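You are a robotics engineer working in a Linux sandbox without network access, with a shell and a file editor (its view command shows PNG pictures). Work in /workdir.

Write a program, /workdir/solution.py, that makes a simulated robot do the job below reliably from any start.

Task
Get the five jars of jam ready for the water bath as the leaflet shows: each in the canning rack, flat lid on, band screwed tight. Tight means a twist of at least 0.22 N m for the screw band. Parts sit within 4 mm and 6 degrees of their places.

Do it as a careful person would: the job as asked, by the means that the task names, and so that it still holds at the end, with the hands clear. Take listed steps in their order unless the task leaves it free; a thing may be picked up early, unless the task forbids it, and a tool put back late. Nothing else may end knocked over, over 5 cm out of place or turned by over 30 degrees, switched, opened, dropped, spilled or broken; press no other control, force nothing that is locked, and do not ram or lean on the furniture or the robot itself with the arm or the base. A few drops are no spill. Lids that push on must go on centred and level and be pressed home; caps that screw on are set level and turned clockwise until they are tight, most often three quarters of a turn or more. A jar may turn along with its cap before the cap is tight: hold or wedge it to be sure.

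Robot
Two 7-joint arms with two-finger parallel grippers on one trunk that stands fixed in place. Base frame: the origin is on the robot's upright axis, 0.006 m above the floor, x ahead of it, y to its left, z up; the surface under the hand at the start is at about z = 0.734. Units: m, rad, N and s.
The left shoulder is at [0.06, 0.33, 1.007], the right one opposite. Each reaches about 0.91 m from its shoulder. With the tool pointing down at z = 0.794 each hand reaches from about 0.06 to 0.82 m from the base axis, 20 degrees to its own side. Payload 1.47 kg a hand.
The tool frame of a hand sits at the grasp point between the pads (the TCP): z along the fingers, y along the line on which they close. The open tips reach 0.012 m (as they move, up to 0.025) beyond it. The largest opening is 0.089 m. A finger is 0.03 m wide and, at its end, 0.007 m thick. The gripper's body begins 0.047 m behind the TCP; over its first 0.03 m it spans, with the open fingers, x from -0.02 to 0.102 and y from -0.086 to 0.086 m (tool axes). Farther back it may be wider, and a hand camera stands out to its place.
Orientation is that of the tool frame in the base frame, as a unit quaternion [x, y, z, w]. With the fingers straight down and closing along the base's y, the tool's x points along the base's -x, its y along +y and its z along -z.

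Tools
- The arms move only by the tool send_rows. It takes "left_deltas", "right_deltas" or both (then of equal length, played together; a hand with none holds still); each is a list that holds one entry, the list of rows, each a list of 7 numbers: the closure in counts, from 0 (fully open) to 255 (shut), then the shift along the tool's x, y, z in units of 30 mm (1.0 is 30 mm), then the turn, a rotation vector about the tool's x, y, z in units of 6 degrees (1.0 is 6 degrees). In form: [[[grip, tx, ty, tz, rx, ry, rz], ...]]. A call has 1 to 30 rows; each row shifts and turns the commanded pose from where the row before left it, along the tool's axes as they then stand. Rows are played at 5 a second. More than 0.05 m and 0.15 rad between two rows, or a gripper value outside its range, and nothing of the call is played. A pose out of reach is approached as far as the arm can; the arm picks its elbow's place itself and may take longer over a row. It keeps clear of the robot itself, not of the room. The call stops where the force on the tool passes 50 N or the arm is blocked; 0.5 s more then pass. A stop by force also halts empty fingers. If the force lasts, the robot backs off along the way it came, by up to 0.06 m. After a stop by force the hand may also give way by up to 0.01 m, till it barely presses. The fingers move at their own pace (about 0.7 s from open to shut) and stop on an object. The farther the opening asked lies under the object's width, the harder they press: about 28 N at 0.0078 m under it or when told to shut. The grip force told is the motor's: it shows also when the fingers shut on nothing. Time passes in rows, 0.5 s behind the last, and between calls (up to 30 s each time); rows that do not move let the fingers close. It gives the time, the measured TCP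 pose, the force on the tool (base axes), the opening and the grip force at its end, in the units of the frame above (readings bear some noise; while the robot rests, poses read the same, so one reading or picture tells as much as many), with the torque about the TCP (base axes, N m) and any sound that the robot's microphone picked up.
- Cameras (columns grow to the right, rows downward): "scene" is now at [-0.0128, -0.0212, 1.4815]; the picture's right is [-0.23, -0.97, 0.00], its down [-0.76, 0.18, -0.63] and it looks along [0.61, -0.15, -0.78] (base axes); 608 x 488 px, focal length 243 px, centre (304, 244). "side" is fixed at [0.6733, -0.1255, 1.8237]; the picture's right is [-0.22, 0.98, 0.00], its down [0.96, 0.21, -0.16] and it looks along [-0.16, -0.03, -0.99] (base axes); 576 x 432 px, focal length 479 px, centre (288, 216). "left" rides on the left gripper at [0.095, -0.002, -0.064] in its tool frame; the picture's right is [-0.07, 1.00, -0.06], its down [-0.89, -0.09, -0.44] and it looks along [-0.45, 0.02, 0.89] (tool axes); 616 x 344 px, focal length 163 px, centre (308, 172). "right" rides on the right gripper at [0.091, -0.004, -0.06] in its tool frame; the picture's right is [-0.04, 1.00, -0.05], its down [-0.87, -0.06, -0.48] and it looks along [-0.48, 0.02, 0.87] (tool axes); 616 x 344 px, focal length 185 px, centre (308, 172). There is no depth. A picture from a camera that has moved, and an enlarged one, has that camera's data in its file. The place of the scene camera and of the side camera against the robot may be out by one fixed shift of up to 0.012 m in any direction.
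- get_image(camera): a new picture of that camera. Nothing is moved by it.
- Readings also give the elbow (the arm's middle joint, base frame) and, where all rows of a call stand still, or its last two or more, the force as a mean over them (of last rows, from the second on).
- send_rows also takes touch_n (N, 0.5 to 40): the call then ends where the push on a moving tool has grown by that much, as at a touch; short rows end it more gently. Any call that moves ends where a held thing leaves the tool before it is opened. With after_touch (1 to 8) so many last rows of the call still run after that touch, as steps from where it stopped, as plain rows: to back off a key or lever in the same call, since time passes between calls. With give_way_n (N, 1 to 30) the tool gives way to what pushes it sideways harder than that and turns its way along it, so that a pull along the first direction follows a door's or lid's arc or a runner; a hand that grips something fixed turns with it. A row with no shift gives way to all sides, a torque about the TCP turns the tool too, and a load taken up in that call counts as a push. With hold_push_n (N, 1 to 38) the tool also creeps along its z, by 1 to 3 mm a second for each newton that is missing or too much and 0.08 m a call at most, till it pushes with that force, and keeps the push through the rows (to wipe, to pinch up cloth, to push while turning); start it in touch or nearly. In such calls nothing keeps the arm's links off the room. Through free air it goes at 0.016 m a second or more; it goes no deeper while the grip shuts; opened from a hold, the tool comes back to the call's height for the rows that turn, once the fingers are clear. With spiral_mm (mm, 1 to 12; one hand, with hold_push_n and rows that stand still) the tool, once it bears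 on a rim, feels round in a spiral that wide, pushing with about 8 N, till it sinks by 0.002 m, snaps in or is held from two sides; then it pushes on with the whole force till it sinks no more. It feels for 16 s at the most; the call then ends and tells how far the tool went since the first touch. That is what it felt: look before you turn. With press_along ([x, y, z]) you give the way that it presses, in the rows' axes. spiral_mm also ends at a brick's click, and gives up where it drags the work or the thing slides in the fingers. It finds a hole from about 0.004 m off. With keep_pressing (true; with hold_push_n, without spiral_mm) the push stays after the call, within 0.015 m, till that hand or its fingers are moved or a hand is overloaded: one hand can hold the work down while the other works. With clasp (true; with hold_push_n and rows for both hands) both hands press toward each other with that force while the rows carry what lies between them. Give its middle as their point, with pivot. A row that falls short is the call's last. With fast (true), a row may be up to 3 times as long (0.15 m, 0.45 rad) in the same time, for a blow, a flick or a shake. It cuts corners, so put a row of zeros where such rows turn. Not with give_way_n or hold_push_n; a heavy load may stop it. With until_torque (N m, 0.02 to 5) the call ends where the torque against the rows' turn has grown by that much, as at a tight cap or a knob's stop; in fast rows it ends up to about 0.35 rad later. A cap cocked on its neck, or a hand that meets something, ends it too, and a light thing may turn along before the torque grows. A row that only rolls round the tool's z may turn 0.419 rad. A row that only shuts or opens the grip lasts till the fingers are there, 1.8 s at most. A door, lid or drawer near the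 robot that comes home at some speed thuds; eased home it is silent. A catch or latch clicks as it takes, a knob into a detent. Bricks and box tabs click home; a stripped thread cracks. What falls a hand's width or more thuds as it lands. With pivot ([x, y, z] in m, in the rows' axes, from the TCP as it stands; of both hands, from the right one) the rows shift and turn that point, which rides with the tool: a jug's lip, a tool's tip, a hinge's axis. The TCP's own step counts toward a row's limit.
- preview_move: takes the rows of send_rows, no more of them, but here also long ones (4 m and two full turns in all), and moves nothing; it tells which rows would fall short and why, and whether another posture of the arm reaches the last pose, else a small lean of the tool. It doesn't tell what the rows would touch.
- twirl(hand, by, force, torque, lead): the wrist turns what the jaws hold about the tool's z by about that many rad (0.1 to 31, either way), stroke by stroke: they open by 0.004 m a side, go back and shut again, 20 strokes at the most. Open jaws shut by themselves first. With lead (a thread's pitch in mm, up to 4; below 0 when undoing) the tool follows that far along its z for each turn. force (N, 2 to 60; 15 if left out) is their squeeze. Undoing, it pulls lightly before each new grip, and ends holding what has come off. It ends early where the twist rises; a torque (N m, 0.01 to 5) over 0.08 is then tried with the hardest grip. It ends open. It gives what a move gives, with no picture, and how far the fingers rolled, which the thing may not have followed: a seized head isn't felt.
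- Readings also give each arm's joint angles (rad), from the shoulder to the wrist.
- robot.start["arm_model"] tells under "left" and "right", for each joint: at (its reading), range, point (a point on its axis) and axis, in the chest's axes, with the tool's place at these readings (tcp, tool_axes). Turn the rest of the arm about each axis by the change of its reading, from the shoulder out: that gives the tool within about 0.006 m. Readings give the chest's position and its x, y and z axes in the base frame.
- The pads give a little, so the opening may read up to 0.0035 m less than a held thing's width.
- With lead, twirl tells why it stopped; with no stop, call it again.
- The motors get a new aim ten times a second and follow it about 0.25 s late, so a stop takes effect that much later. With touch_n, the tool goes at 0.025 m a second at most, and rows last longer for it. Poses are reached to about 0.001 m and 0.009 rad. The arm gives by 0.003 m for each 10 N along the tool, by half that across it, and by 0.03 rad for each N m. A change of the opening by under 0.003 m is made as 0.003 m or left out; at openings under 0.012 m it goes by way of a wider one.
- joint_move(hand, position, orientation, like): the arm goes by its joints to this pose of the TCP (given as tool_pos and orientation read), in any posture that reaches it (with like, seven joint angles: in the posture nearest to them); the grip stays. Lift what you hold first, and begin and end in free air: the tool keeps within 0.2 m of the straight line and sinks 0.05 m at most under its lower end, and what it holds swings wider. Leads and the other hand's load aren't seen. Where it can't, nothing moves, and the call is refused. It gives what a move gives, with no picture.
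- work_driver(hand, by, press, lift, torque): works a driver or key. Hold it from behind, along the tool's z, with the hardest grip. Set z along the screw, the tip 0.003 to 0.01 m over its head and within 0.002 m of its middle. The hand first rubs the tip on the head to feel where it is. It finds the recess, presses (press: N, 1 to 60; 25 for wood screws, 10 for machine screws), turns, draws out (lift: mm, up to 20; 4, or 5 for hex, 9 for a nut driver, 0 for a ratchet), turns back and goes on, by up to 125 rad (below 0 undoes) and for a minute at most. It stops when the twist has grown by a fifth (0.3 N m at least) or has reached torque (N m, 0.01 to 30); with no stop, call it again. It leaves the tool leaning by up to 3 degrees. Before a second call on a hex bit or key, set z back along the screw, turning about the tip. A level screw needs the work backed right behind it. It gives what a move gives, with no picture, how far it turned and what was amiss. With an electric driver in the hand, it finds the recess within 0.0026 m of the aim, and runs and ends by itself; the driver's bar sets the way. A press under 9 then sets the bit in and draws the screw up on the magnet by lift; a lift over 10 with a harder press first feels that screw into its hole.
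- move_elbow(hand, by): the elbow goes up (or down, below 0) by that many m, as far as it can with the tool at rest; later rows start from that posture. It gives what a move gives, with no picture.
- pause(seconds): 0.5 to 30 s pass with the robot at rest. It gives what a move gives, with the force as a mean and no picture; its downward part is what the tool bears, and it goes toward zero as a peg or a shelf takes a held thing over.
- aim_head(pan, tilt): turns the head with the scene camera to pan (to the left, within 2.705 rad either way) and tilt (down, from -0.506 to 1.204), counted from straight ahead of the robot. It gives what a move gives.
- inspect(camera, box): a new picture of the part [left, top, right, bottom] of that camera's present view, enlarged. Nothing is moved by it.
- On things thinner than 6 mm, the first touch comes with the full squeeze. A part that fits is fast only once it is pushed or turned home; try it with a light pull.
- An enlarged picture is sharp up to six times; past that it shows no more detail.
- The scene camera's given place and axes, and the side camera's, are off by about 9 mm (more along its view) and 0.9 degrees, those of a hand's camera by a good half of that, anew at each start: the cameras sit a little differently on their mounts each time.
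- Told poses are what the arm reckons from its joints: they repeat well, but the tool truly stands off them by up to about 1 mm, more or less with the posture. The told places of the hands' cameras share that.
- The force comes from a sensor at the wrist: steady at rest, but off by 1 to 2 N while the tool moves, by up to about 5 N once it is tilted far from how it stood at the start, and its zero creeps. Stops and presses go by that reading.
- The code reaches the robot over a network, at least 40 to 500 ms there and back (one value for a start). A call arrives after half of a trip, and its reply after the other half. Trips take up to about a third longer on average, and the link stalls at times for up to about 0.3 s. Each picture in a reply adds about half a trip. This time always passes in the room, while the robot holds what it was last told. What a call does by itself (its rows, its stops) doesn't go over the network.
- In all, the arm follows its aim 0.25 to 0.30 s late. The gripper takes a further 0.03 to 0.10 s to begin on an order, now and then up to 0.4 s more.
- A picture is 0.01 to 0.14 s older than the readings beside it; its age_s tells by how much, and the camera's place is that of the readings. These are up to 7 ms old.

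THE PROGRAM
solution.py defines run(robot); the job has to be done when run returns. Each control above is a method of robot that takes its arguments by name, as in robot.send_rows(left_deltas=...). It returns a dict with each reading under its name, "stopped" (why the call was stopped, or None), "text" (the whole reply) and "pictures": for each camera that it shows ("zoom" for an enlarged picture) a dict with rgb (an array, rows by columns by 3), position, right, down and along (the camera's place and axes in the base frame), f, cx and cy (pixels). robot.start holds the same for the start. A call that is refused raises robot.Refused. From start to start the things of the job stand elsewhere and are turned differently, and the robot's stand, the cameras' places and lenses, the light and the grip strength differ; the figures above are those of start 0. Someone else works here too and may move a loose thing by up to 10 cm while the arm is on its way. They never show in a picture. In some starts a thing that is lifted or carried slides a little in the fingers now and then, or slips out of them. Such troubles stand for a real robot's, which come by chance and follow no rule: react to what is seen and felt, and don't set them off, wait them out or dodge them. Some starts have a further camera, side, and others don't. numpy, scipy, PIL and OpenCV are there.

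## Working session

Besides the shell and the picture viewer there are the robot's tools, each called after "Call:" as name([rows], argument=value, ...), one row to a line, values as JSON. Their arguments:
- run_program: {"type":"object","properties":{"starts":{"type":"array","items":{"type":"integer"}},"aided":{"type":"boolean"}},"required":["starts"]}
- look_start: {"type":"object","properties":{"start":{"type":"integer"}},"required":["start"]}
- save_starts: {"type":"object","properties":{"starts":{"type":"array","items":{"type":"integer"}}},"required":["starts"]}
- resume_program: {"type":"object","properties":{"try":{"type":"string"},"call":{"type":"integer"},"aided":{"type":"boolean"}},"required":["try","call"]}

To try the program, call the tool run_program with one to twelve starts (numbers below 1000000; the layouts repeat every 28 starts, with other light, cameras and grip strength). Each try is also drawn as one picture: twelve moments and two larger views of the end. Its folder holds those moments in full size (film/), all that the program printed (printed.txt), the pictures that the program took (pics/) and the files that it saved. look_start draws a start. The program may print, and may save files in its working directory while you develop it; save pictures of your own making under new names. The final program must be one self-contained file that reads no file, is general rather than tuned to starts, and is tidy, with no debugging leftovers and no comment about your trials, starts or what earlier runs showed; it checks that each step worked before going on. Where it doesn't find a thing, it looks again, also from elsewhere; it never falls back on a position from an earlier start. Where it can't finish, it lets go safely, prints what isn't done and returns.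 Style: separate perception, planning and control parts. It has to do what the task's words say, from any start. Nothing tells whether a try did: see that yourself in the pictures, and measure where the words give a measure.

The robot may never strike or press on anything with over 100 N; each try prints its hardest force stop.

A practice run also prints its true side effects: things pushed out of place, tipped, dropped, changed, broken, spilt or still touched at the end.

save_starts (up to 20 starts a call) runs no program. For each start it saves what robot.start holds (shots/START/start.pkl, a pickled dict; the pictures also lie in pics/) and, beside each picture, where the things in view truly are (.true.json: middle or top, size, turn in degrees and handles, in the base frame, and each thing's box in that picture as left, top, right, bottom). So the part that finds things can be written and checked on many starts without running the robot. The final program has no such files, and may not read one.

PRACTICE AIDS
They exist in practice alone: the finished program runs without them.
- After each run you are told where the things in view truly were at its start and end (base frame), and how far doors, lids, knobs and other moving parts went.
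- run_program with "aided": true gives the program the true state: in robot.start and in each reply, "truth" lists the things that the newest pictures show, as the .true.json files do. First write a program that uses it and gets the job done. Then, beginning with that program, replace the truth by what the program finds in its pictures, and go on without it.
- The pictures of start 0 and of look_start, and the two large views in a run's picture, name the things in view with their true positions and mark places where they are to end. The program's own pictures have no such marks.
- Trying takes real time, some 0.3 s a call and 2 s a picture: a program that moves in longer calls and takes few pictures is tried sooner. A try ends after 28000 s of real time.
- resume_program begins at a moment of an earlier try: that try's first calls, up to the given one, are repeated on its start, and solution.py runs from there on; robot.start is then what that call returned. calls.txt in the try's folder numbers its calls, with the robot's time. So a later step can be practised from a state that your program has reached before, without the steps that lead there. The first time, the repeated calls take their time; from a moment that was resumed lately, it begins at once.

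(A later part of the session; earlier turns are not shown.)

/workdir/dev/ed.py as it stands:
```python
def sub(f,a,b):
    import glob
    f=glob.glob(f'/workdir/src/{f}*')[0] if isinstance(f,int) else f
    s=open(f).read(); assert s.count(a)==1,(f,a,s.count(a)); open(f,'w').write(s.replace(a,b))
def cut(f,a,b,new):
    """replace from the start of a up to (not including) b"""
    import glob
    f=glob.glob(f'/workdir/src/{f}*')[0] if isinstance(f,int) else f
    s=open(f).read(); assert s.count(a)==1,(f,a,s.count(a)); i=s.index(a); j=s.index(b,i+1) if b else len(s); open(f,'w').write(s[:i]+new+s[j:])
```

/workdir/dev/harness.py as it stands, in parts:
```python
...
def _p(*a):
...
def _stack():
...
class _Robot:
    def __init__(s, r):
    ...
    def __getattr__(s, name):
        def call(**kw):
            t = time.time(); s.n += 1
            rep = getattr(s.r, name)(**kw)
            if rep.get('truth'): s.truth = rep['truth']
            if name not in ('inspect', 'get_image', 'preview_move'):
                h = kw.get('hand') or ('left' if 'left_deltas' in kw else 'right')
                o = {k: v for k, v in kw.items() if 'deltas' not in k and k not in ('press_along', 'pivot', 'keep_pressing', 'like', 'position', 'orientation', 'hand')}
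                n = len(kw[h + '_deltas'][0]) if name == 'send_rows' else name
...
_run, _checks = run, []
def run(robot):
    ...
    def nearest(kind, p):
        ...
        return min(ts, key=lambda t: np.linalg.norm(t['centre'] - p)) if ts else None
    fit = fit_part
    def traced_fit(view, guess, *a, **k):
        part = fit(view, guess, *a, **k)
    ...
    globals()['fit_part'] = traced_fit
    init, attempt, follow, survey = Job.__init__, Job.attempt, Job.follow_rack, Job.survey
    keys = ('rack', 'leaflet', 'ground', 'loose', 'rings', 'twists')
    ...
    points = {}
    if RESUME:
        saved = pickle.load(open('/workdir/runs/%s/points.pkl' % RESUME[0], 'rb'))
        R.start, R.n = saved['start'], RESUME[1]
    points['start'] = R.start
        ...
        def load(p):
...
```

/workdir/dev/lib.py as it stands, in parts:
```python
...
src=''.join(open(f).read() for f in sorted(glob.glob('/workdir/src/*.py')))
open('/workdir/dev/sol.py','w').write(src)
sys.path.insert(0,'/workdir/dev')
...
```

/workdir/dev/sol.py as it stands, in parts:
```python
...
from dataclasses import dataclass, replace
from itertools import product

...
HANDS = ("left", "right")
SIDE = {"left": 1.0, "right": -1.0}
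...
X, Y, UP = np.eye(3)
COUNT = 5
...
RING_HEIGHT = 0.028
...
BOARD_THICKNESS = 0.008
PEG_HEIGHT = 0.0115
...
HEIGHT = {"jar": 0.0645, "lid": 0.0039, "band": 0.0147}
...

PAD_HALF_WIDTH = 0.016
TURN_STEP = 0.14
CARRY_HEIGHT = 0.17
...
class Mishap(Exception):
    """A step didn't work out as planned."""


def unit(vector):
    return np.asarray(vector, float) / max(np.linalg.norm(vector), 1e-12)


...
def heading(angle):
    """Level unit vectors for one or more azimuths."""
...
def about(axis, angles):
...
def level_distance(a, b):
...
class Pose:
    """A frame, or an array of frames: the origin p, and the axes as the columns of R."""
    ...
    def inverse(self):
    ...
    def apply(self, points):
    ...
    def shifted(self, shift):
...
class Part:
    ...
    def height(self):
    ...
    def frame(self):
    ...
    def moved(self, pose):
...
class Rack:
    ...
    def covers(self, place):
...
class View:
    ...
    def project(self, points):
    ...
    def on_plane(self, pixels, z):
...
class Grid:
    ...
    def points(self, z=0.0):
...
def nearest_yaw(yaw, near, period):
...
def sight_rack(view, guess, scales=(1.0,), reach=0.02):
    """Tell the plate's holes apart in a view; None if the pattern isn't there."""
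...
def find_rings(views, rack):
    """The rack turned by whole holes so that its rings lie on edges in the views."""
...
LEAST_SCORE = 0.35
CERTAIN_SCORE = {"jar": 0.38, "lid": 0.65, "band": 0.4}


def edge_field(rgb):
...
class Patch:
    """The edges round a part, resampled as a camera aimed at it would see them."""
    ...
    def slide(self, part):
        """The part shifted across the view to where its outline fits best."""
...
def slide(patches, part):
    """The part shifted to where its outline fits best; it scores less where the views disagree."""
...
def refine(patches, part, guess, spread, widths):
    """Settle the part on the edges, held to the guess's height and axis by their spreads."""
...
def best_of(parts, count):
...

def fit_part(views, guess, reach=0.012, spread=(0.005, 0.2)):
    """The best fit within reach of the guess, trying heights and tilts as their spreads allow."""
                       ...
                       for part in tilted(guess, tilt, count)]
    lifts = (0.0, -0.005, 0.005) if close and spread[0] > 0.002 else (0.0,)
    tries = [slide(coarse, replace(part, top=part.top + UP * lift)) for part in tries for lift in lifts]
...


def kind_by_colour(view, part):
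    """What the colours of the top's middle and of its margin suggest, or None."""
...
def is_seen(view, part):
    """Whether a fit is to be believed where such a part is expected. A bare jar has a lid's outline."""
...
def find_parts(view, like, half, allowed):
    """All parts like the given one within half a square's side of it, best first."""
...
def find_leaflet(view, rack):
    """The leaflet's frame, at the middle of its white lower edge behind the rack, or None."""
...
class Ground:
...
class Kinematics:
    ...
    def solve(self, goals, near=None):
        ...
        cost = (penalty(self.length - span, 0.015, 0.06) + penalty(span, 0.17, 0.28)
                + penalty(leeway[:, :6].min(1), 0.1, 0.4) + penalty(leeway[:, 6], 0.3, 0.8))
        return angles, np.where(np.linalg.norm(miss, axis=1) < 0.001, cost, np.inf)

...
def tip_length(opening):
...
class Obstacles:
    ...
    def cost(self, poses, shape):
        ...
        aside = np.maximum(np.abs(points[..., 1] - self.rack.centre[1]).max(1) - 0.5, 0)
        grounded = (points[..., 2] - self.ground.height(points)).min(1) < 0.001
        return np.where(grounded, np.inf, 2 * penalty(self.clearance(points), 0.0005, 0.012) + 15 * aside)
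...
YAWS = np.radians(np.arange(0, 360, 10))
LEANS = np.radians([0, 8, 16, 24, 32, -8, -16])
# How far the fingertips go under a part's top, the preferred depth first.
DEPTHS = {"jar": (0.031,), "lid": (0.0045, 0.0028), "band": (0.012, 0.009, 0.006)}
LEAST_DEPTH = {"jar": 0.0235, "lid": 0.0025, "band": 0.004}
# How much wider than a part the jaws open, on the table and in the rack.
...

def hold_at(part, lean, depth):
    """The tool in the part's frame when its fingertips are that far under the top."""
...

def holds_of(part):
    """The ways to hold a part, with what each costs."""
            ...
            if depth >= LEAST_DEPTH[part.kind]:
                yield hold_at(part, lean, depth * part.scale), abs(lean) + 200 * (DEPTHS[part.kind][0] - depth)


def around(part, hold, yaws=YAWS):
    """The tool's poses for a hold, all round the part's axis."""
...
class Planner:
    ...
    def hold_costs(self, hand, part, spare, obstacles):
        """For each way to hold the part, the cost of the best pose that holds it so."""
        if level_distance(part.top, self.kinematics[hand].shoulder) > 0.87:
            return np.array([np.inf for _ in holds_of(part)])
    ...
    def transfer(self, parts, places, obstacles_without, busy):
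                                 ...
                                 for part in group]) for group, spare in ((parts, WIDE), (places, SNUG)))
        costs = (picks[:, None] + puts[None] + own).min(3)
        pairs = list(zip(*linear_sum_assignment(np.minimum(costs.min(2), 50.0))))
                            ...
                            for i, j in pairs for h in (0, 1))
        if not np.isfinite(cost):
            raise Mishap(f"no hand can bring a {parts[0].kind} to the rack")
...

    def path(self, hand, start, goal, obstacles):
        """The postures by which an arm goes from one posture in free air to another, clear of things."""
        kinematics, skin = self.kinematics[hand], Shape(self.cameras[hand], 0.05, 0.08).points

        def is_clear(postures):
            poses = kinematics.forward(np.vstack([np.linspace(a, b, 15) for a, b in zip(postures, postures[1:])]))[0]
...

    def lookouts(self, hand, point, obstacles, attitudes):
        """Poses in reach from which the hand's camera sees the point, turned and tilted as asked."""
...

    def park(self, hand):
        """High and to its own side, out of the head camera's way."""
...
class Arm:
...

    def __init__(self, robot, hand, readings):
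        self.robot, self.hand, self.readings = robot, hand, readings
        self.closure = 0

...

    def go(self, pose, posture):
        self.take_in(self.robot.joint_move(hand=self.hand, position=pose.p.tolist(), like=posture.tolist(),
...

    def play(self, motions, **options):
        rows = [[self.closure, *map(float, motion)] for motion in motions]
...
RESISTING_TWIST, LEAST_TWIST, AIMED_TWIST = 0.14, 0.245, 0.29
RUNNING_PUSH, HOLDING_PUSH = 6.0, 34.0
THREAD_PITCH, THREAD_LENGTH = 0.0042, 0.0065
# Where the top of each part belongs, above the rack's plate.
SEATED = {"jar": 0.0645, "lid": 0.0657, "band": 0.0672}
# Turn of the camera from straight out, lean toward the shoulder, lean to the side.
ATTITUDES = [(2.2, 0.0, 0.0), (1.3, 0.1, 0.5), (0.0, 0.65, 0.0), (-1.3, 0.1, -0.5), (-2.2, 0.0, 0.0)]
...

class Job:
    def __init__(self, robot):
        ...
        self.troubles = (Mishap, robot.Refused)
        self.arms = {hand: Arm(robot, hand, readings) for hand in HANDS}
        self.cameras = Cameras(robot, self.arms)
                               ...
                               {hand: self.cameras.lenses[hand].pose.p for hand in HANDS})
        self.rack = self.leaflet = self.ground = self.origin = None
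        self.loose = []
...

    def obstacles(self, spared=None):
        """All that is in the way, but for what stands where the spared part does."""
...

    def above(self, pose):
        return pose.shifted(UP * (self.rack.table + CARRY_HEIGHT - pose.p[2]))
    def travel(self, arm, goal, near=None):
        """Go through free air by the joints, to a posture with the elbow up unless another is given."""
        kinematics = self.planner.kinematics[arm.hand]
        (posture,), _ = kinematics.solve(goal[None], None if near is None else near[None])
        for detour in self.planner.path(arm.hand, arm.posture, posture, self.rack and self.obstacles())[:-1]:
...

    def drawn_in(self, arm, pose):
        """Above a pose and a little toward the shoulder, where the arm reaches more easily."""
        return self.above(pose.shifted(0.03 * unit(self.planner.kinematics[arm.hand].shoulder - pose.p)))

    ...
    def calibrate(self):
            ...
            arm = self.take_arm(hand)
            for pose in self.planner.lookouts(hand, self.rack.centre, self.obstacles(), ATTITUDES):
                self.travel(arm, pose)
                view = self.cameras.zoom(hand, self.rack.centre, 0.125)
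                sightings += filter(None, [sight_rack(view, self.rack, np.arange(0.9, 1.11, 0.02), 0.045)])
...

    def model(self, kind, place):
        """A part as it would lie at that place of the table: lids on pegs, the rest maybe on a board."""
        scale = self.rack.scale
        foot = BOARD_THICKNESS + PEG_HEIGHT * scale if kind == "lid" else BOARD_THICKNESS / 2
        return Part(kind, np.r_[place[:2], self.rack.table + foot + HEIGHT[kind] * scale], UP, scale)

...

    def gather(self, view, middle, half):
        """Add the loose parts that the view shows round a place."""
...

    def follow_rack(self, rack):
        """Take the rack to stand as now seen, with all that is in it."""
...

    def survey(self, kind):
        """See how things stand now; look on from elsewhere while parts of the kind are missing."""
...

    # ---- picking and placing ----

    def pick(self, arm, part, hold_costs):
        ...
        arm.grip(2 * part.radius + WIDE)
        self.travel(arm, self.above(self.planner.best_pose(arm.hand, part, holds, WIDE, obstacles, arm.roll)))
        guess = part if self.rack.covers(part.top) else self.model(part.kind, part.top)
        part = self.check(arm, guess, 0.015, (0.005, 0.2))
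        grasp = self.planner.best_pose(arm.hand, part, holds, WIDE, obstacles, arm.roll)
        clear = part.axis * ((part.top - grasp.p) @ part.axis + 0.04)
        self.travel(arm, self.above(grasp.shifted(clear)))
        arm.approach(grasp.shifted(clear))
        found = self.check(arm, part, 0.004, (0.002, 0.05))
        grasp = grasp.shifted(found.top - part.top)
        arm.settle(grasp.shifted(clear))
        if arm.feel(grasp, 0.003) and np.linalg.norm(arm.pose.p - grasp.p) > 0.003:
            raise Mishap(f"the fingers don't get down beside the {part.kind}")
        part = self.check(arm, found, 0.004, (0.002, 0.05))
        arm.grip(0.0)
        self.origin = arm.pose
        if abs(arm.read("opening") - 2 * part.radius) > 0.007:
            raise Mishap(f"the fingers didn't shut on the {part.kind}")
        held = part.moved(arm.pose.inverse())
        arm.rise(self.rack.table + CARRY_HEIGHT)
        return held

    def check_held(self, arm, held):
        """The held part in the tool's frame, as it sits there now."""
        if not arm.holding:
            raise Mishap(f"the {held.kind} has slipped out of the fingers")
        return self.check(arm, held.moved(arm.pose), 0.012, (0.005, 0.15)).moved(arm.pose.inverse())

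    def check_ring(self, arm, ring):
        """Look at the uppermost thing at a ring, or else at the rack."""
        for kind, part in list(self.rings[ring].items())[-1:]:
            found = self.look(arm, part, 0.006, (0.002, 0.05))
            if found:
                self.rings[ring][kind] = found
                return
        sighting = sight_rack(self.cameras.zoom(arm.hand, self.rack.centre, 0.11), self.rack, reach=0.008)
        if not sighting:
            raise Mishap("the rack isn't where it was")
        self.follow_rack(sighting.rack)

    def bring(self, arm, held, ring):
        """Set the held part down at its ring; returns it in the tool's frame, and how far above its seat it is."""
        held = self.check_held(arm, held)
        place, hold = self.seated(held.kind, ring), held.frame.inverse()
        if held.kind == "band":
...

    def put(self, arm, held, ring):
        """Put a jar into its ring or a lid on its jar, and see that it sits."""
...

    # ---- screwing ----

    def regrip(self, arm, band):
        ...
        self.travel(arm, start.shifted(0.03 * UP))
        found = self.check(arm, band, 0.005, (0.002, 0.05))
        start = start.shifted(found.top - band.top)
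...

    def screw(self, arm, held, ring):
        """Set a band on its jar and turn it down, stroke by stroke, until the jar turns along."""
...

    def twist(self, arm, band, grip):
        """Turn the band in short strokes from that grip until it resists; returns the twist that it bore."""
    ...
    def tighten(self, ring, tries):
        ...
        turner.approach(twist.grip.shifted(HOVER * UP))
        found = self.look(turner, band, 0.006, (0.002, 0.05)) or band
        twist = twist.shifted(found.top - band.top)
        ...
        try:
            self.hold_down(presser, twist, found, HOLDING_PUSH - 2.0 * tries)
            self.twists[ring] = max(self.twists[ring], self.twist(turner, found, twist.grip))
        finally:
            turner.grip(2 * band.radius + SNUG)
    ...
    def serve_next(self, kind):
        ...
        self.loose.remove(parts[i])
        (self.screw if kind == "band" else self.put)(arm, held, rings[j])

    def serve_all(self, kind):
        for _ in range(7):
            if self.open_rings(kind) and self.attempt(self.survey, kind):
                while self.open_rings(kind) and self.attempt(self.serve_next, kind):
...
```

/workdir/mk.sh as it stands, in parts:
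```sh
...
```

```bash
cd /workdir/dev && cat > /tmp/e2.py <<'E'
import sys; sys.path.insert(0,'/workdir/dev')
from ed import *
# ---- common
sub(0,'''    """A step didn't work out as planned."""
''','''    """A step didn't work out as planned."""


class NoWay(Mishap):
    """A hand can't get to where it was to go."""
''')
# ---- perception
sub(2,'def kind_by_colour','''def track_part(view, known, reach):
    """The fit next to where the part is known to be, unless one within reach is clearly better."""
    spread, fine = (0.004, 0.15), [Patch(view, known, 0.0004)]
    starts = (known, Patch(view, known, 0.0008, 0.004).slide(known))
    near, = best_of([refine(fine, start, known, spread, [2.0, 1.2]) for start in starts], 1)
    far = fit_part([view], known, reach, spread)
    return far if far.score > near.score + 0.1 else near


def search_part(views, guesses):
    """The first clear fit near one of the guesses, or else the best one."""
    fits = []
    for guess in guesses:
        fits.append(fit_part(views, guess, 0.015))
        if fits[-1].score > CLEAR_SCORE[guess.kind]:
            break
    return best_of(fits, 1)[0]


def kind_by_colour''')
sub(2,'''"band": 0.4}
''','''"band": 0.4}
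CLEAR_SCORE = {"jar": 0.55, "lid": 0.65, "band": 0.6}
''')
sub(2,'''lifts = (0.0, -0.005, 0.005) if close and spread[0] > 0.002 else (0.0,)''','''lifts = (0.0, -0.005, 0.005) if close else (0.0,)''')
sub(2,'def fit_part(views, guess, reach=0.012,','def fit_part(views, guess, reach,')
# ---- planning
sub(3,'''penalty(leeway[:, 6], 0.3, 0.8))''','''penalty(leeway[:, 6], 0.3, 0.8)
                + penalty(np.hypot(*points[:, 3, :2].T) - TRUNK_RADIUS, 0.0, 0.04))''')
sub(0,'PAD_HALF_WIDTH = 0.016\n','TRUNK_RADIUS = 0.19\nPAD_HALF_WIDTH = 0.016\n')
cut(3,'        grounded = (points','\n\n# ====','''        over_ground = (points[..., 2] - self.ground.height(points)).min(1)
        return 2 * penalty(self.clearance(points), 0.0005, 0.012) + 3 * penalty(over_ground, -0.0015, 0.002) + 15 * aside
''')
sub(3,'''LEANS = np.radians([0, 8, 16, 24, 32, -8, -16])
''','''LEANS = np.radians([0, 8, 16, 24, 32, -8, -16])
# For what lies far out or flat on the ground, the pads take hold with their lowest corners.
CORNER_LEANS = np.radians([20, 36, 46, 56])
''')
cut(3,'def hold_at(','def holds_of','''def hold_at(part, lean, depth, edge=0.0):
    """The tool in the part's frame when that point of the fingertips' edge is so far under the top."""
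    R = pointing(lean)
    return Pose(-UP * depth - R @ [edge, 0.0, tip_length(2 * part.radius)], R)


''')
sub(3,'''200 * (DEPTHS[part.kind][0] - depth)
''','''200 * (DEPTHS[part.kind][0] - depth)
    for lean, depth in product(CORNER_LEANS, DEPTHS[part.kind][:2]):
        yield hold_at(part, lean, depth * part.scale, -PAD_HALF_WIDTH), 5 + lean + 200 * (DEPTHS[part.kind][0] - depth)
''')
sub(3,'shoulder) > 0.87','shoulder) > 0.92')
cut(3,'        costs = (picks[:, None]','        if not np.isfinite(cost):','''        costs = (picks[:, None] + puts[None] + own).min(3) + [[[3 * part.failures]] for part in parts]
        pairs = list(zip(*linear_sum_assignment(np.minimum(costs.min(2), 50.0))))
        change = [0.0 if hand == busy else 0.2 for hand in HANDS]
        cost, i, j, h = min((costs[i, j, h] + change[h], i, j, h) for i, j in pairs for h in (0, 1))
''')
cut(3,'        def is_clear(postures)','    def lookouts','''        def is_clear(postures, margin):
            poses = kinematics.forward(np.vstack([np.linspace(a, b, 15) for a, b in zip(postures, postures[1:])]))[0]
            room = obstacles.to_leaflet(poses.apply(skin)).min(1) if obstacles else np.ones(2)
            heights = poses.p[:, 2]
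            return heights.min() > heights[[0, -1]].min() - 0.008 and room.min() > min(*room[[0, -1]], margin) - 0.003

        for margin in (0.03, 0.015):
            if is_clear([start, goal], margin):
                return []
            for back, up, shares in product(np.arange(5) * 0.04, (0.02, 0.05, 0.09), ([0.5], [0.1], [0.9], [0.1, 0.9])):
                near = start + np.outer(shares, goal - start)
                detour, cost = kinematics.solve(kinematics.forward(near)[0].shifted(up * UP - back * X), near)
                if np.isfinite(cost).all() and is_clear([start, *detour, goal], margin):
                    return detour
        raise NoWay(f"there is no clear way for the {hand} hand")

''')
sub(3,'''    def path(self, hand, start, goal, obstacles):
        """The postures by which an arm goes from one posture in free air to another, clear of things."""''','''    def detour(self, hand, start, goal, obstacles):
        """The postures, if any, that an arm must pass between two postures in free air to keep clear of things."""''')
# ---- control
cut(4,'    def __init__(self, robot, hand, readings)','        self.closure = 0','''    def __init__(self, robot, hand, kinematics, readings):
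        self.robot, self.hand, self.kinematics, self.readings = robot, hand, kinematics, readings
''')
cut(4,'    def go(self','    def play','''    def go(self, posture, pose=None, splits=2):
        """Go by the joints to a posture, or to the pose next to it; by halves if the whole way is refused."""
        pose = self.kinematics.forward(posture[None])[0][0] if pose is None else pose
        try:
            self.take_in(self.robot.joint_move(hand=self.hand, position=pose.p.tolist(), like=posture.tolist(),
                                               orientation=Rotation.from_matrix(np.array(pose.R)).as_quat().tolist()))
        except self.robot.Refused as refusal:
            if not splits:
                raise NoWay(f"the {self.hand} hand can't go on: {refusal}") from refusal
            self.go((self.posture + posture) / 2, None, splits - 1)
            self.go(posture, pose, splits - 1)

''')
# ---- job
sub(5,'RUNNING_PUSH, HOLDING_PUSH = 6.0, 34.0\n','''RUNNING_PUSH = 6.0
# The push that holds a jar down, by the distance from the shoulder: a stretched arm bears less.
HOLDING_PUSH = ([0.68, 0.82], [32.0, 25.0])
''')
cut(5,'# Turn of the camera','class Job','''# How far aside of its place a part may sit. A band may have drawn its jar across the ring's play.
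PLAY = {"jar": 0.006, "lid": 0.0023, "band": 0.006}
# How far above its place a part begins to go in, and how far above it counts as having gone in.
ENTRY = {"jar": (RING_HEIGHT, 0.007), "lid": (HEIGHT["lid"], 0.007), "band": (HEIGHT["band"], 0.011)}
# Turn of the camera from straight out, lean toward the shoulder, lean to the side.
ATTITUDES = [(2.2, 0.0, 0.0), (1.3, 0.1, 0.5), (0.0, 0.65, 0.0), (-1.3, 0.1, -0.5), (-2.2, 0.0, 0.0)]
SECOND_LOOKS = [(1.0, 0.1, 0.0), (-1.0, 0.1, 0.0)]
# How much higher than it seems a loose part may lie: it may have fallen off its peg, or onto the rack.
LIFTS = (0.0, -0.015, 0.015, 0.03, 0.045, 0.06)


def sits_at(part, place, proud):
    aside, higher = level_distance(part.top, place.top), part.top[2] - place.top[2]
    return aside < PLAY[part.kind] and -0.004 < higher < proud + 0.003 and part.tilt < 0.08


''')
cut(5,'        self.arms = {hand: Arm','        self.rack = self.leaflet','''        kinematics = {hand: Kinematics(readings["arm_model"][hand], chest) for hand in HANDS}
        self.arms = {hand: Arm(robot, hand, kinematics[hand], readings) for hand in HANDS}
        self.cameras = Cameras(robot, self.arms)
        self.planner = Planner(kinematics, {hand: self.cameras.lenses[hand].pose.p for hand in HANDS})
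''')
cut(5,'        kinematics = self.planner.kinematics[arm.hand]\n','    def drawn_in','''        (posture,), _ = arm.kinematics.solve(goal[None], None if near is None else near[None])
        for waypoint in self.planner.detour(arm.hand, arm.posture, posture, self.rack and self.obstacles()):
            arm.go(waypoint)
        arm.go(posture, goal)

    def visit(self, arm, poses):
        """Take the hand to each of the poses that it can get to, and yield there."""
        for pose in poses:
            try:
                self.travel(arm, pose)
            except NoWay:
                continue
            yield pose

''')
sub(5,'unit(self.planner.kinematics[arm.hand].shoulder - pose.p)','unit(arm.kinematics.shoulder - pose.p)')
sub(5,'''            for pose in self.planner.lookouts(hand, self.rack.centre, self.obstacles(), ATTITUDES):
                self.travel(arm, pose)
''','''            for _ in self.visit(arm, self.planner.lookouts(hand, self.rack.centre, self.obstacles(), ATTITUDES)):
''')
cut(5,'    def gather(','    def follow_rack','''    def gather(self, view, like, half, on_rack):
        """Add the loose parts like the given one that the view shows round it."""
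        obstacles = self.obstacles()
        placed = [view.project(ring[like.kind].top) for ring in self.rings if like.kind in ring]

        def allowed(place):
            known = placed + [view.project(part.top) for part in self.loose if part.kind == like.kind]
            return ((on_rack or not self.rack.covers(place)) and obstacles.to_leaflet(place) > 0.005
                    and all(level_distance(place, view.on_plane(pixel, place[2])) > 0.025 for pixel in known)
                    and (on_rack or all(level_distance(place, part.top) > 0.035 for part in self.loose)))

        for part in find_parts(view, like, half, allowed):
            if part.kind == "jar" and view.camera == "scene":
                closer = self.cameras.zoom("scene", part.middle, 0.08)
                part, = best_of([part, fit_part([closer], replace(like, top=np.r_[part.top[:2], like.top[2]]), 0.015)], 1)
            if allowed(part.top):
                self.loose.append(part)

''')
cut(5,'    def survey(','    # ---- picking','''    def relocate_rack(self):
        sighting = sight_rack(self.cameras.zoom("scene", self.rack.centre, 0.14), self.rack, reach=0.008)
        if sighting:
            self.follow_rack(sighting.rack)
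        else:
            sighting = self.spot_rack(self.rack.scale, (1.0,))
            rack = find_rings([sighting.view], sighting.rack)
            self.follow_rack(replace(rack, yaw=nearest_yaw(rack.yaw, self.rack.yaw, 2 * np.pi / COUNT)))

    def further_views(self):
        """Closer views of the rack and the table, by the head and then by the hands, each with its middle."""
        for ahead, aside in [(0.0, 0.0), *product((-0.15, 0.15), (0.5, 0.17, -0.17, -0.5))]:
            middle = self.rack.centre + [ahead, aside, 0.0]
            yield self.cameras.zoom("scene", middle, 0.22), middle
        for hand, (ahead, aside) in product(HANDS, [(0.05, 0.05), (0.1, 0.35), (-0.12, 0.3)]):
            middle = self.rack.centre + [ahead, aside * SIDE[hand], 0.0]
            lookouts = self.planner.lookouts(hand, middle, self.obstacles(), [(0.0, 0.2, 0.0)])
            for _ in self.visit(self.take_arm(hand), lookouts):
                yield self.cameras.zoom(hand, middle, 0.22), middle

    def survey(self, kind):
        """See how things stand now; look on from elsewhere while parts of the kind are missing."""
        self.park(*HANDS)
        self.relocate_rack()
        view = self.cameras.whole("scene")
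        self.leaflet, self.ground = find_leaflet(view, self.rack), Ground(view, self.rack)
        before = self.loose
        self.loose = [part for part in before if self.rack.covers(part.top) and not part.failures]
        wanted = [other for other in SEATED if any(other not in ring for ring in self.rings)]
        for middle in (self.rack.centre + 0.33 * Y, self.rack.centre - 0.33 * Y):
            view = self.cameras.zoom("scene", middle, 0.36)
            for other in wanted:
                self.gather(view, self.model(other, middle), 0.36, False)
        searches = ((view, middle, lift) for view, middle in self.further_views() for lift in LIFTS)
        while sum(part.kind == kind for part in self.loose) < len(self.open_rings(kind)):
            view, middle, lift = next(searches, (None,) * 3)
            if view is None:
                break
            self.gather(view, self.model(kind, middle, lift), 0.22, True)
        for part in self.loose:
            part.failures = sum(old.failures for old in before if level_distance(old.top, part.top) < 0.02)

    def view_of(self, arm, *parts):
        ends = [end for part in parts for end in (part.top, part.top - part.axis * part.height)]
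        return self.cameras.zoom(arm.hand, ends, parts[0].radius + 0.025)

    def look(self, arm, part, reach=0.006):
        """The part as the hand's camera finds it near where it is taken to be, or None."""
        view = self.view_of(arm, part)
        found = track_part(view, part, reach)
        return found if is_seen(view, found) else None

    def check(self, arm, part, reach=0.006):
        found = self.look(arm, part, reach)
        if not found:
            raise Mishap(f"the {part.kind} isn't where it should be")
        return found

    def locate(self, arm, part, pose):
        """A loose part as seen from two sides on the way to the pose, on the head camera's line of sight."""
        sight = self.cameras.lenses["scene"].pose.p - part.top
        guesses = [replace(part, top=part.top + sight * lift / sight[2], axis=UP) for lift in (0.0, -0.015, 0.015)]
        lookouts = self.planner.rolled(arm.hand, pose, self.obstacles())
        views = [self.view_of(arm, *guesses) for _ in self.visit(arm, lookouts)]
        self.travel(arm, pose)
        views.insert(0, self.view_of(arm, *guesses))
        found = search_part(views, guesses + [part])
        if not is_seen(views[0], found):
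            raise Mishap(f"the {part.kind} isn't where it was")
        return found

''')
sub(5,'''    def model(self, kind, place):
        """A part as it would lie at that place of the table: lids on pegs, the rest maybe on a board."""
        scale = self.rack.scale
        foot = BOARD_THICKNESS + PEG_HEIGHT * scale if kind == "lid" else BOARD_THICKNESS / 2
''','''    def model(self, kind, place, lift=0.0):
        """A part as it would lie at that place of the table: lids on pegs, the rest maybe on a board."""
        scale = self.rack.scale
        foot = lift + (BOARD_THICKNESS + PEG_HEIGHT * scale if kind == "lid" else BOARD_THICKNESS / 2)
''')
cut(5,'        self.travel(arm, self.above(self.planner.best_pose(arm.hand, part, holds','    def put(self','''        grasp = self.planner.best_pose(arm.hand, part, holds, WIDE, obstacles, arm.roll)
        part = self.locate(arm, part, self.above(grasp))
        grasp = self.planner.best_pose(arm.hand, part, holds, WIDE, obstacles, arm.roll)
        clear = part.axis * ((part.top - grasp.p) @ part.axis + 0.04)
        self.travel(arm, self.above(grasp.shifted(clear)))
        arm.approach(grasp.shifted(clear))
        found = self.check(arm, part)
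        grasp = grasp.shifted(found.top - part.top)
        arm.settle(grasp.shifted(clear))
        if arm.feel(grasp, 0.003) and np.linalg.norm(arm.pose.p - grasp.p) > 0.003:
            raise Mishap(f"the fingers don't get down beside the {part.kind}")
        part = self.check(arm, found)
        arm.grip(0.0)
        self.origin = arm.pose
        if abs(arm.read("opening") - 2 * part.radius) > 0.007:
            raise Mishap(f"the fingers didn't shut on the {part.kind}")
        held = part.moved(arm.pose.inverse())
        arm.rise(self.rack.table + CARRY_HEIGHT)
        return replace(held, top=held.top * [1, 0, 1], axis=unit(held.axis * [1, 0, 1]))

    def check_held(self, arm, held):
        """The held part in the tool's frame: as it was taken, unless it is seen to have slid."""
        if not arm.holding:
            raise Mishap(f"the {held.kind} has slipped out of the fingers")
        seen = self.check(arm, held.moved(arm.pose), 0.012).moved(arm.pose.inverse())
        slid = np.linalg.norm(seen.top - held.top) > (0.0035 if held.kind == "lid" else 0.0018)
        return seen if slid or np.linalg.norm(seen.axis - held.axis) > 0.055 else held

    def check_ring(self, arm, ring):
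        """Look at the uppermost thing at a ring, or else at the rack."""
        for part in list(self.rings[ring].values())[-1:]:
            found = self.look(arm, part)
            if found:
                shift = Pose((found.top - part.top) * [1, 1, 0], np.eye(3))
                self.rings[ring] = {kind: other.moved(shift) for kind, other in self.rings[ring].items()}
                return
        sighting = sight_rack(self.cameras.zoom(arm.hand, self.rack.centre, 0.11), self.rack, reach=0.008)
        if not sighting:
            raise Mishap("the rack isn't where it was")
        self.follow_rack(sighting.rack)

    def bring(self, arm, held, ring):
        """Carry the held part over its ring; returns it in the tool's frame."""
        held = self.check_held(arm, held)
        place, hold = self.seated(held.kind, ring), held.frame.inverse()
        if held.kind == "band":
            pose, _ = self.planner.stroke(arm.hand, place, [hold], self.obstacles(place))
        else:
            pose = self.planner.best_pose(arm.hand, place, [(hold, 0.0)], SNUG, self.obstacles(place), arm.roll)
        self.travel(arm, self.above(pose))
        self.check_ring(arm, ring)
        return self.check_held(arm, held)

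    def set_down(self, arm, held, ring):
        """Lower the held part to its place, trying a little aside where it catches."""
        place = self.seated(held.kind, ring)
        begins, entered = np.multiply(ENTRY[held.kind], held.scale)
        clear = UP * (begins + 0.008)
        step, force, nudge = (0.002, 6.0, 0.0025) if held.kind == "jar" else (0.001, 3.0, 0.0013)
        arm.settle(self.above(aligned(arm.pose, held, place)))
        arm.approach(aligned(arm.pose, held, place).shifted(clear))
        for aside in (0.0, *nudge * heading(np.radians([0, 144, 288, 72, 216]))):
            held = self.check_held(arm, held)
            pose = aligned(arm.pose, held, place).shifted(aside)
            arm.settle(pose.shifted(clear))
            arm.feel(pose.shifted(-UP * (0.001 if held.kind == "lid" else 0.003)), step, force)
            if arm.pose.p[2] - pose.p[2] < entered:
                self.rings[ring][held.kind], self.origin = held.moved(arm.pose), None
                return
            arm.move(pose.shifted(clear), 0.004)
        raise Mishap(f"the {held.kind} doesn't go down to its place")

''')
cut(5,'    def put(self','    # ---- screwing','''    def release(self, arm, kind, ring, proud=0.0):
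        arm.grip(2 * self.rings[ring][kind].radius + SNUG)
        arm.rise(self.rack.table + CARRY_HEIGHT)
        self.confirm(arm, kind, ring, proud)

    def confirm(self, arm, kind, ring, proud):
        """See that a part sits level at its place, or at most so much higher; else it counts as loose again."""
        place, sightings = self.seated(kind, ring), []
        lookouts = self.planner.lookouts(arm.hand, place.top, self.obstacles(), SECOND_LOOKS)
        for _ in chain([arm.pose], self.visit(arm, lookouts)):
            part = self.look(arm, place, 0.012)
            if part and sits_at(part, place, proud):
                self.rings[ring][kind] = part
                if kind == "band":
                    self.rings[ring] = {name: replace(under, top=np.r_[part.top[:2], under.top[2]])
                                        for name, under in self.rings[ring].items()}
                return
            sightings += filter(None, [part])
        del self.rings[ring][kind]
        self.loose += best_of(sightings, 1)
        raise Mishap(f"the {kind} doesn't sit well")

''')
sub(5,'found = self.check(arm, band, 0.005, (0.002, 0.05))','found = self.check(arm, band)')
cut(5,'    def screw(','    def twist(','''    def screw(self, arm, ring):
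        """Turn the band that the hand has set on its jar down, stroke by stroke, until the jar turns along."""
        place, band, turned = self.seated("band", ring), self.rings[ring]["band"], 0.0
        held = band.moved(arm.pose.inverse())
        _, room = self.planner.stroke(arm.hand, place, [held.frame.inverse()], self.obstacles(place))
        while True:
            proud = max(band.top[2] - place.top[2], 0.0)
            needed = 1.5 + 1.25 * 2 * np.pi * proud / THREAD_PITCH
            arm.swing(band.top, min(room, needed), rest=0, **arm.pressing(RUNNING_PUSH))
            turned += room
            if needed <= room or turned > 25.0:
                break
            band, room = self.regrip(arm, replace(held.moved(arm.pose), axis=UP))
            held = band.moved(arm.pose.inverse())

''')
sub(5,'self.look(turner, band, 0.006, (0.002, 0.05)) or band','self.look(turner, band) or band')
sub(5,'''        try:
            self.hold_down(presser, twist, found, HOLDING_PUSH - 2.0 * tries)
''','''        push = np.interp(level_distance(band.top, presser.kinematics.shoulder), *HOLDING_PUSH)
        try:
            self.hold_down(presser, twist, found, push + (2.0 if self.twists[ring] else -2.0) * tries)
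''')
sub(5,'''        (self.screw if kind == "band" else self.put)(arm, held, rings[j])
''','''        self.set_down(arm, self.bring(arm, held, rings[j]), rings[j])
        if kind == "band":
            self.screw(arm, rings[j])
        self.release(arm, kind, rings[j], THREAD_LENGTH if kind == "band" else 0.0)
''')
sub(5,'def release(self, arm, kind, ring, proud=0.0)','def release(self, arm, kind, ring, proud)')
sub(5,'for _ in range(7):\n            if self.open_rings','for _ in range(9):\n            if self.open_rings')
sub(0,'import product','import chain, product')
# ---- harness
H='/workdir/dev/harness.py'
sub(H,'''t = time.time(); s.n += 1
            rep = getattr(s.r, name)(**kw)
''','''t = time.time()
            try: rep = getattr(s.r, name)(**kw)
            except s.Refused as e:
                _p('   REFUSED #%d' % s.n, _stack(), e, np.round(kw.get('like', 0), 2).tolist()); raise
            s.n += 1
''')
cut(H,'    fit = fit_part\n','    init, attempt','''    def traced(fit):
      def traced_fit(views, guess, *a, **k):
        part = fit(views, guess, *a, **k)
        if sys._getframe(1).f_code.co_name not in ('find_parts', 'track_part', 'search_part'):
            t = nearest(part.kind, part.middle)
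            vs = [replace(v, rgb=cv2.imencode('.jpg', v.rgb[..., ::-1], [cv2.IMWRITE_JPEG_QUALITY, 97])[1]) for v in (views if isinstance(views, list) else [views])]
            g = guess[0] if isinstance(guess, list) else guess
            _checks.append(dict(n=R.n, at=_stack(), view=vs[0], more=vs[1:], guess=g, guesses=guess, args=a, part=part, truth=R.truth))
            _p('   #%d fit' % R.n, _stack(), part.kind, (part.top * 1000), 'moved', (part.top - g.top) * 1000, 'tilt %.1f score %.2f' % (np.degrees(part.tilt), part.score), kind_by_colour(views[0] if isinstance(views, list) else views, part),
               '| ERR %s tilt %d yaw %d jar %s' % ((part.middle - t['centre']) * 1000, t['tilt'], t['yaw'], nearest('jar', part.middle) and nearest('jar', part.middle)['yaw']) if t else '')
        return part
      return traced_fit
    for name in ('fit_part', 'track_part', 'search_part'): globals()[name] = traced(globals()[name])
''')
E
python /tmp/e2.py && cd .. && ./mk.sh && grep -n "truth" dev/harness.py | head
```

```text
1813 solution.py
14:        s.r, s.n, s.truth, s.Refused, s.start = r, 0, None, r.Refused, r.start
22:            if rep.get('truth'): s.truth = rep['truth']
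29:                   'STOP:' + rep['stopped'].replace('the force on the tool changed by as much as was asked', 'TOUCH')[:160] if rep['stopped'] else '', [(k, v) for k, v in rep.items() if k not in s.start and k not in ('stopped', 'text', 'truth') and 'joints allow' not in k and not k.startswith('stopped') and 'mean' not in k] or '')
36:        ts = [t for t in R.truth or [] if _NAMES.get(t['name']) == kind]
45:            _checks.append(dict(n=R.n, at=_stack(), view=vs[0], more=vs[1:], guess=g, guesses=guess, args=a, part=part, truth=R.truth))
94:            if not R.start.get('truth'): return None
```

```bash
cd /workdir/dev && cat > /tmp/e3.py <<'E'
import sys; sys.path.insert(0,'/workdir/dev')
from ed import *
sub(3,'    def park(self','''    def side_lookouts(self, hand, pose, obstacles):
        """The pose rolled so that the hand's camera looks from another side, if there is room for that."""
        (angles,), _ = self.kinematics[hand].solve(pose[None])
        for change in np.array([-0.9, 0.9, -0.5, 0.5]) * np.copysign(1.0, angles[6]):
            rolled = Pose(pose.p, pose.R @ about(UP, change * self.kinematics[hand].roll_sign))
            room = obstacles.clearance(rolled[None].apply(Shape(self.cameras[hand], 0.05, 0.089).points))
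            if abs(angles[6] + change) < 2.7 and room[0] > 0.02:
                return [rolled]
        return []

    def park(self''')
sub(5,'self.planner.rolled(','self.planner.side_lookouts(')
cut(5,'    def gather(','    def follow_rack','''    def lacks(self, kind):
        return sum(part.kind == kind for part in self.loose) < len(self.open_rings(kind))

    def gather(self, view, kind, middle, half, anywhere=False):
        """Add the loose parts that the view shows round a place: as they are laid out, or anywhere."""
        obstacles = self.obstacles()

        def allowed(place):
            alike = [view.on_plane(view.project(part.top), place[2]) for part in self.parts() if part.kind == kind]
            free = not self.rack.covers(place) and all(level_distance(place, part.top) > 0.035 for part in self.loose)
            return ((free or anywhere) and obstacles.to_leaflet(place) > 0.005
                    and all(level_distance(place, other) > 0.025 for other in alike))

        found = [part for lift in (LIFTS if anywhere else LIFTS[:1])
                 for part in find_parts(view, self.model(kind, middle, lift), half, allowed)]
        for part in best_of(found, len(found)):
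            if kind == "jar" and not anywhere:
                closer = self.cameras.zoom(view.camera, part.middle, 0.08)
                part, = best_of([part, fit_part([closer], self.model(kind, part.top), 0.015)], 1)
            if allowed(part.top):
                self.loose.append(part)

''')
cut(5,'        wanted = [other','        for part in self.loose:\n            part.failures','''        for middle in (self.rack.centre + 0.33 * Y, self.rack.centre - 0.33 * Y):
            view = self.cameras.zoom("scene", middle, 0.36)
            for wanted in SEATED:
                if any(wanted not in ring for ring in self.rings):
                    self.gather(view, wanted, middle, 0.36)
        for view, middle in self.further_views() if self.lacks(kind) else ():
            self.gather(view, kind, middle, 0.22, anywhere=True)
            if not self.lacks(kind):
                break
''')
cut(5,'    def obstacles(self','    def above(','''    def parts(self):
        return self.loose + [part for ring in self.rings for part in ring.values()]

    def obstacles(self, spared=None):
        """All that is in the way, but for what stands where the spared part does."""
        parts = [part for part in self.parts() if spared is None or level_distance(part.top, spared.top) > 0.02]
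        return Obstacles(self.rack, parts, self.leaflet, self.ground)

''')
E
python /tmp/e3.py && cd .. && ./mk.sh && grep POINT runs/018_start2/trace.txt | head -8; grep -E "POINT|TROUBLE" runs/018_start10/trace.txt | head -14;  grep -E "POINT|TROUBLE" runs/018_start8/trace.txt | head -14; cat dev/t_plan.py
```

```text
1827 solution.py
== POINT 0 work () real 0
== POINT 0 calibrate () real 0
== POINT 33 traced_survey ('jar',) real 59
== POINT 42 serve_next ('jar',) real 74
== POINT 57 traced_survey ('jar',) real 95
== POINT 87 serve_next ('jar',) real 230
== POINT 112 serve_next ('jar',) real 276
== POINT 138 serve_next ('jar',) real 318
== POINT 0 work () real 0
== POINT 0 calibrate () real 0
== POINT 32 traced_survey ('jar',) real 58
== POINT 41 serve_next ('jar',) real 71
== POINT 66 serve_next ('jar',) real 115
== POINT 91 serve_next ('jar',) real 155
== POINT 116 serve_next ('jar',) real 199
== POINT 141 serve_next ('jar',) real 247
!! TROUBLE #148 the jar isn't where it should be
== POINT 150 traced_survey ('jar',) real 262
== POINT 155 serve_next ('jar',) real 273
!! TROUBLE #155 no hand can bring a jar to the rack
== POINT 155 traced_survey ('jar',) real 273
== POINT 160 serve_next ('jar',) real 283
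== POINT 0 work () real 0
== POINT 0 calibrate () real 0
== POINT 32 traced_survey ('jar',) real 60
== POINT 41 serve_next ('jar',) real 78
== POINT 65 serve_next ('jar',) real 122
!! TROUBLE #66 there is no clear way for the left hand
== POINT 67 traced_survey ('jar',) real 126
== POINT 75 serve_next ('jar',) real 138
== POINT 99 serve_next ('jar',) real 182
== POINT 122 serve_next ('jar',) real 228
== POINT 146 serve_next ('jar',) real 277
!! TROUBLE #147 there is no clear way for the left hand
== POINT 148 traced_survey ('jar',) real 281
== POINT 153 serve_next ('jar',) real 293
from lib import *
import json
class G:
    def __init__(s,z): s.z=z
    def height(s,p): return s.z
for s in map(int,sys.argv[1:]):
    things={}
    for f in glob.glob(f'shots/{s}/pics/*.true.json'):
        for t in json.load(open(f))['things']: things[(t['name'],tuple(t['centre']))]=t
    d=pickle.load(open(f'shots/{s}/start.pkl','rb'))
    T=[t for t in things.values() if 'rack' in t['name']][0]; sc=T['size'][0]/.219
    rack=Rack(np.r_[T['centre'][:2],T['foot_top_z'][0]+.007*sc],np.radians(T['yaw']+90),sc)
    parts=[Part(NAMES[t['name']],t['centre']+UP*HEIGHT[NAMES[t['name']]]*sc/2,UP,sc) for t in things.values() if t['name'] in NAMES]
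    chest=Pose(np.array(d['chest position']),np.array(d['chest axes']).T)
    P=Planner({h:Kinematics(d['arm_model'][h],chest) for h in HANDS},{h:np.array([.095,0,-.062]) for h in HANDS})
    leaf=Pose(np.r_[rack.centre[0]+.1095*sc+.03,rack.centre[1],rack.table],about(Y,.5))
    ob=lambda w=None:Obstacles(rack,[p for p in parts if p is not w and (w is None or level_distance(p.top,w.top)>0.01)],leaf,G(rack.table))
    print('==',s,rack.centre,round(sc,2))
    for k,h in (('jar',.0645),('lid',.0655),('band',.0675)):
        loose=[p for p in parts if p.kind==k]; places=[Part(k,rack.seat(r)+UP*h*sc,UP,sc) for r in range(5)]; out=[];t0=time.time()
        if len(sys.argv)>5: parts=[p for p in parts if p not in loose]; loose=[]
        while loose:
            try: hand,i,j,c=P.transfer(loose,places,ob,None)
            except Mishap as e: print(e,[p.top for p in loose]); break
            p=loose.pop(i); q=places.pop(j)
            g=P.best_pose(hand,p,[(h,x) for (h,_),x in zip(holds_of(p),c)],WIDE,ob(p),0)
            o='%s%d'%(hand[0],np.degrees(np.arcsin(g.R[2,0])).round())
            if k=='band':
                try:
                    a1=P.stroke(hand,q,[Pose(p.top,np.eye(3)).inverse()@g],ob(q))[1]
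                    st,a=P.stroke(hand,q,[hold_at(q,l,.012*sc) for l in LEANS[:5]],ob(q)); o+='(%d,%d@%d)'%(np.degrees(a1),np.degrees(a),np.degrees(np.arcsin(st.R[2,0])).round())
                except Mishap as e: o+=str(e)
            out.append(o); parts.remove(p); parts.append(q)
        parts+=places
        if out: print('  ',k,*out,'t%.1f'%(time.time()-t0))
    out=[];t0=time.time()
    for b in [p for p in parts if p.kind=='band' and level_distance(p.top,rack.centre)<.1]:
        tw=P.twists(b,ob(b))
        out.append('none' if not tw else '%s n%d A%d l%d e%d w%s'%(tw[0].hand[0],len(tw),np.degrees(azimuth(-tw[0].press.R[:,2])),np.degrees(np.arcsin(tw[0].grip.R[2,0])).round(),np.degrees(np.arcsin(-tw[0].press.R[2,2])).round(),P.kinematics[OTHER[tw[0].hand]].solve(tw[0].press[None],(.9,1.2))[0][0,4:].round(1)))
    print('  ',*out,'t%.1f'%(time.time()-t0),sep=' | ')
```

```bash
cd /workdir && python - <<'E'
import sys; sys.path.insert(0,'/workdir/dev')
from ed import *
H='/workdir/dev/harness.py'
sub(H,'''    if RESUME:
        saved = pickle.load(open('/workdir/runs/%s/points.pkl' % RESUME[0], 'rb'))
''','''    RESUME = None
    if RESUMES:
        opts = [(r, int(n), pickle.load(open('/workdir/runs/%s/points.pkl' % r, 'rb'))) for r, n in zip(RESUMES[::2], RESUMES[1::2])]
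        *RESUME, saved = min(opts, key=lambda o: abs(o[2][o[1]]['readings']['time'] - robot.start['time']) + 1e3 * sum(np.abs(np.subtract(o[2][o[1]]['readings'][h + '_joint angles'], robot.start[h + '_joint angles'])).sum() for h in HANDS))
        print('resumed', RESUME)
''')
E
cat > mk.sh <<'E'
#!/bin/bash
# mk.sh [final | TRY CALL [TRY CALL ...]]
cd /workdir
if [ "$1" = final ]; then cat src/*.py > solution.py; else
( cat src/*.py; [ -n "$EXTRA" ] && cat $EXTRA; echo "RESUMES='$*'.split()"; cat dev/harness.py ) > solution.py; fi
python -m py_compile solution.py; wc -l solution.py
E
cat > dev/x_jars.py <<'E'

def _work(self):
    self.serve_all("jar"); self.park(*HANDS)
_work.__name__ = 'work'; Job.work = _work; Job.report = lambda s: print([list(r) for r in s.rings])
E
EXTRA=dev/x_jars.py ./mk.sh 018_start2 57 018_start10 150 018_start8 148
```

```text
1834 solution.py
```

Call:
resume_program(try="018_start10", call=150, aided=true)

```text
start 10: the program ran to its end; ended at 319 s after 37 calls; force stops 0; side effects: none; picture: runs/019_start10/film.png
truly, at the start (base frame, m): canning rack middle [0.619, -0.079, 0.761], turned -99.0 degrees; canning jar middle [0.804, 0.26, 0.767], turned 131.0 degrees; flat lid middle [0.694, -0.298, 0.755], turned -94.0 degrees; canning jar middle [0.425, 0.102, 0.775], turned -167.0 degrees; flat lid middle [0.694, -0.378, 0.755], turned 103.0 degrees; canning jar middle [0.531, 0.218, 0.775], turned -97.0 degrees; flat lid middle [0.597, -0.299, 0.755], turned -65.0 degrees; canning jar middle [0.618, 0.118, 0.775], turned -8.0 degrees; flat lid middle [0.603, -0.383, 0.755], turned -74.0 degrees; canning jar middle [0.439, -0.003, 0.767], turned 119.0 degrees; flat lid middle [0.508, -0.3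, 0.755], turned -93.0 degrees; screw band middle [0.504, 0.369, 0.742], turned -140.0 degrees; screw band middle [0.439, 0.335, 0.748], turned 123.0 degrees; screw band middle [0.401, 0.198, 0.747], turned -152.0 degrees; screw band middle [0.572, -0.5, 0.75], turned 13.0 degrees; screw band middle [0.461, -0.146, 0.742], turned -54.0 degrees
truly, at the end (base frame, m): canning rack middle [0.619, -0.079, 0.761], turned -99.0 degrees; canning jar middle [0.651, -0.017, 0.774], turned 37.0 degrees; flat lid middle [0.694, -0.298, 0.755], turned -94.0 degrees; canning jar middle [0.69, -0.09, 0.774], turned 148.0 degrees; flat lid middle [0.694, -0.378, 0.755], turned 103.0 degrees; canning jar middle [0.569, -0.03, 0.774], turned -117.0 degrees; flat lid middle [0.597, -0.299, 0.755], turned -65.0 degrees; canning jar middle [0.557, -0.111, 0.774], turned -29.0 degrees; flat lid middle [0.603, -0.383, 0.755], turned -74.0 degrees; canning jar middle [0.632, -0.148, 0.774], turned 97.0 degrees; flat lid middle [0.508, -0.3, 0.755], turned -93.0 degrees; screw band middle [0.504, 0.369, 0.742], turned -140.0 degrees; screw band middle [0.439, 0.335, 0.748], turned 123.0 degrees; screw band middle [0.401, 0.198, 0.747], turned -152.0 degrees; screw band middle [0.572, -0.5, 0.75], turned 13.0 degrees; screw band middle [0.461, -0.146, 0.742], turned -54.0 degrees
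resumed ['018_start10', 150]
[['jar'], ['jar'], ['jar'], ['jar'], ['jar']]
calls 187 real 69
```

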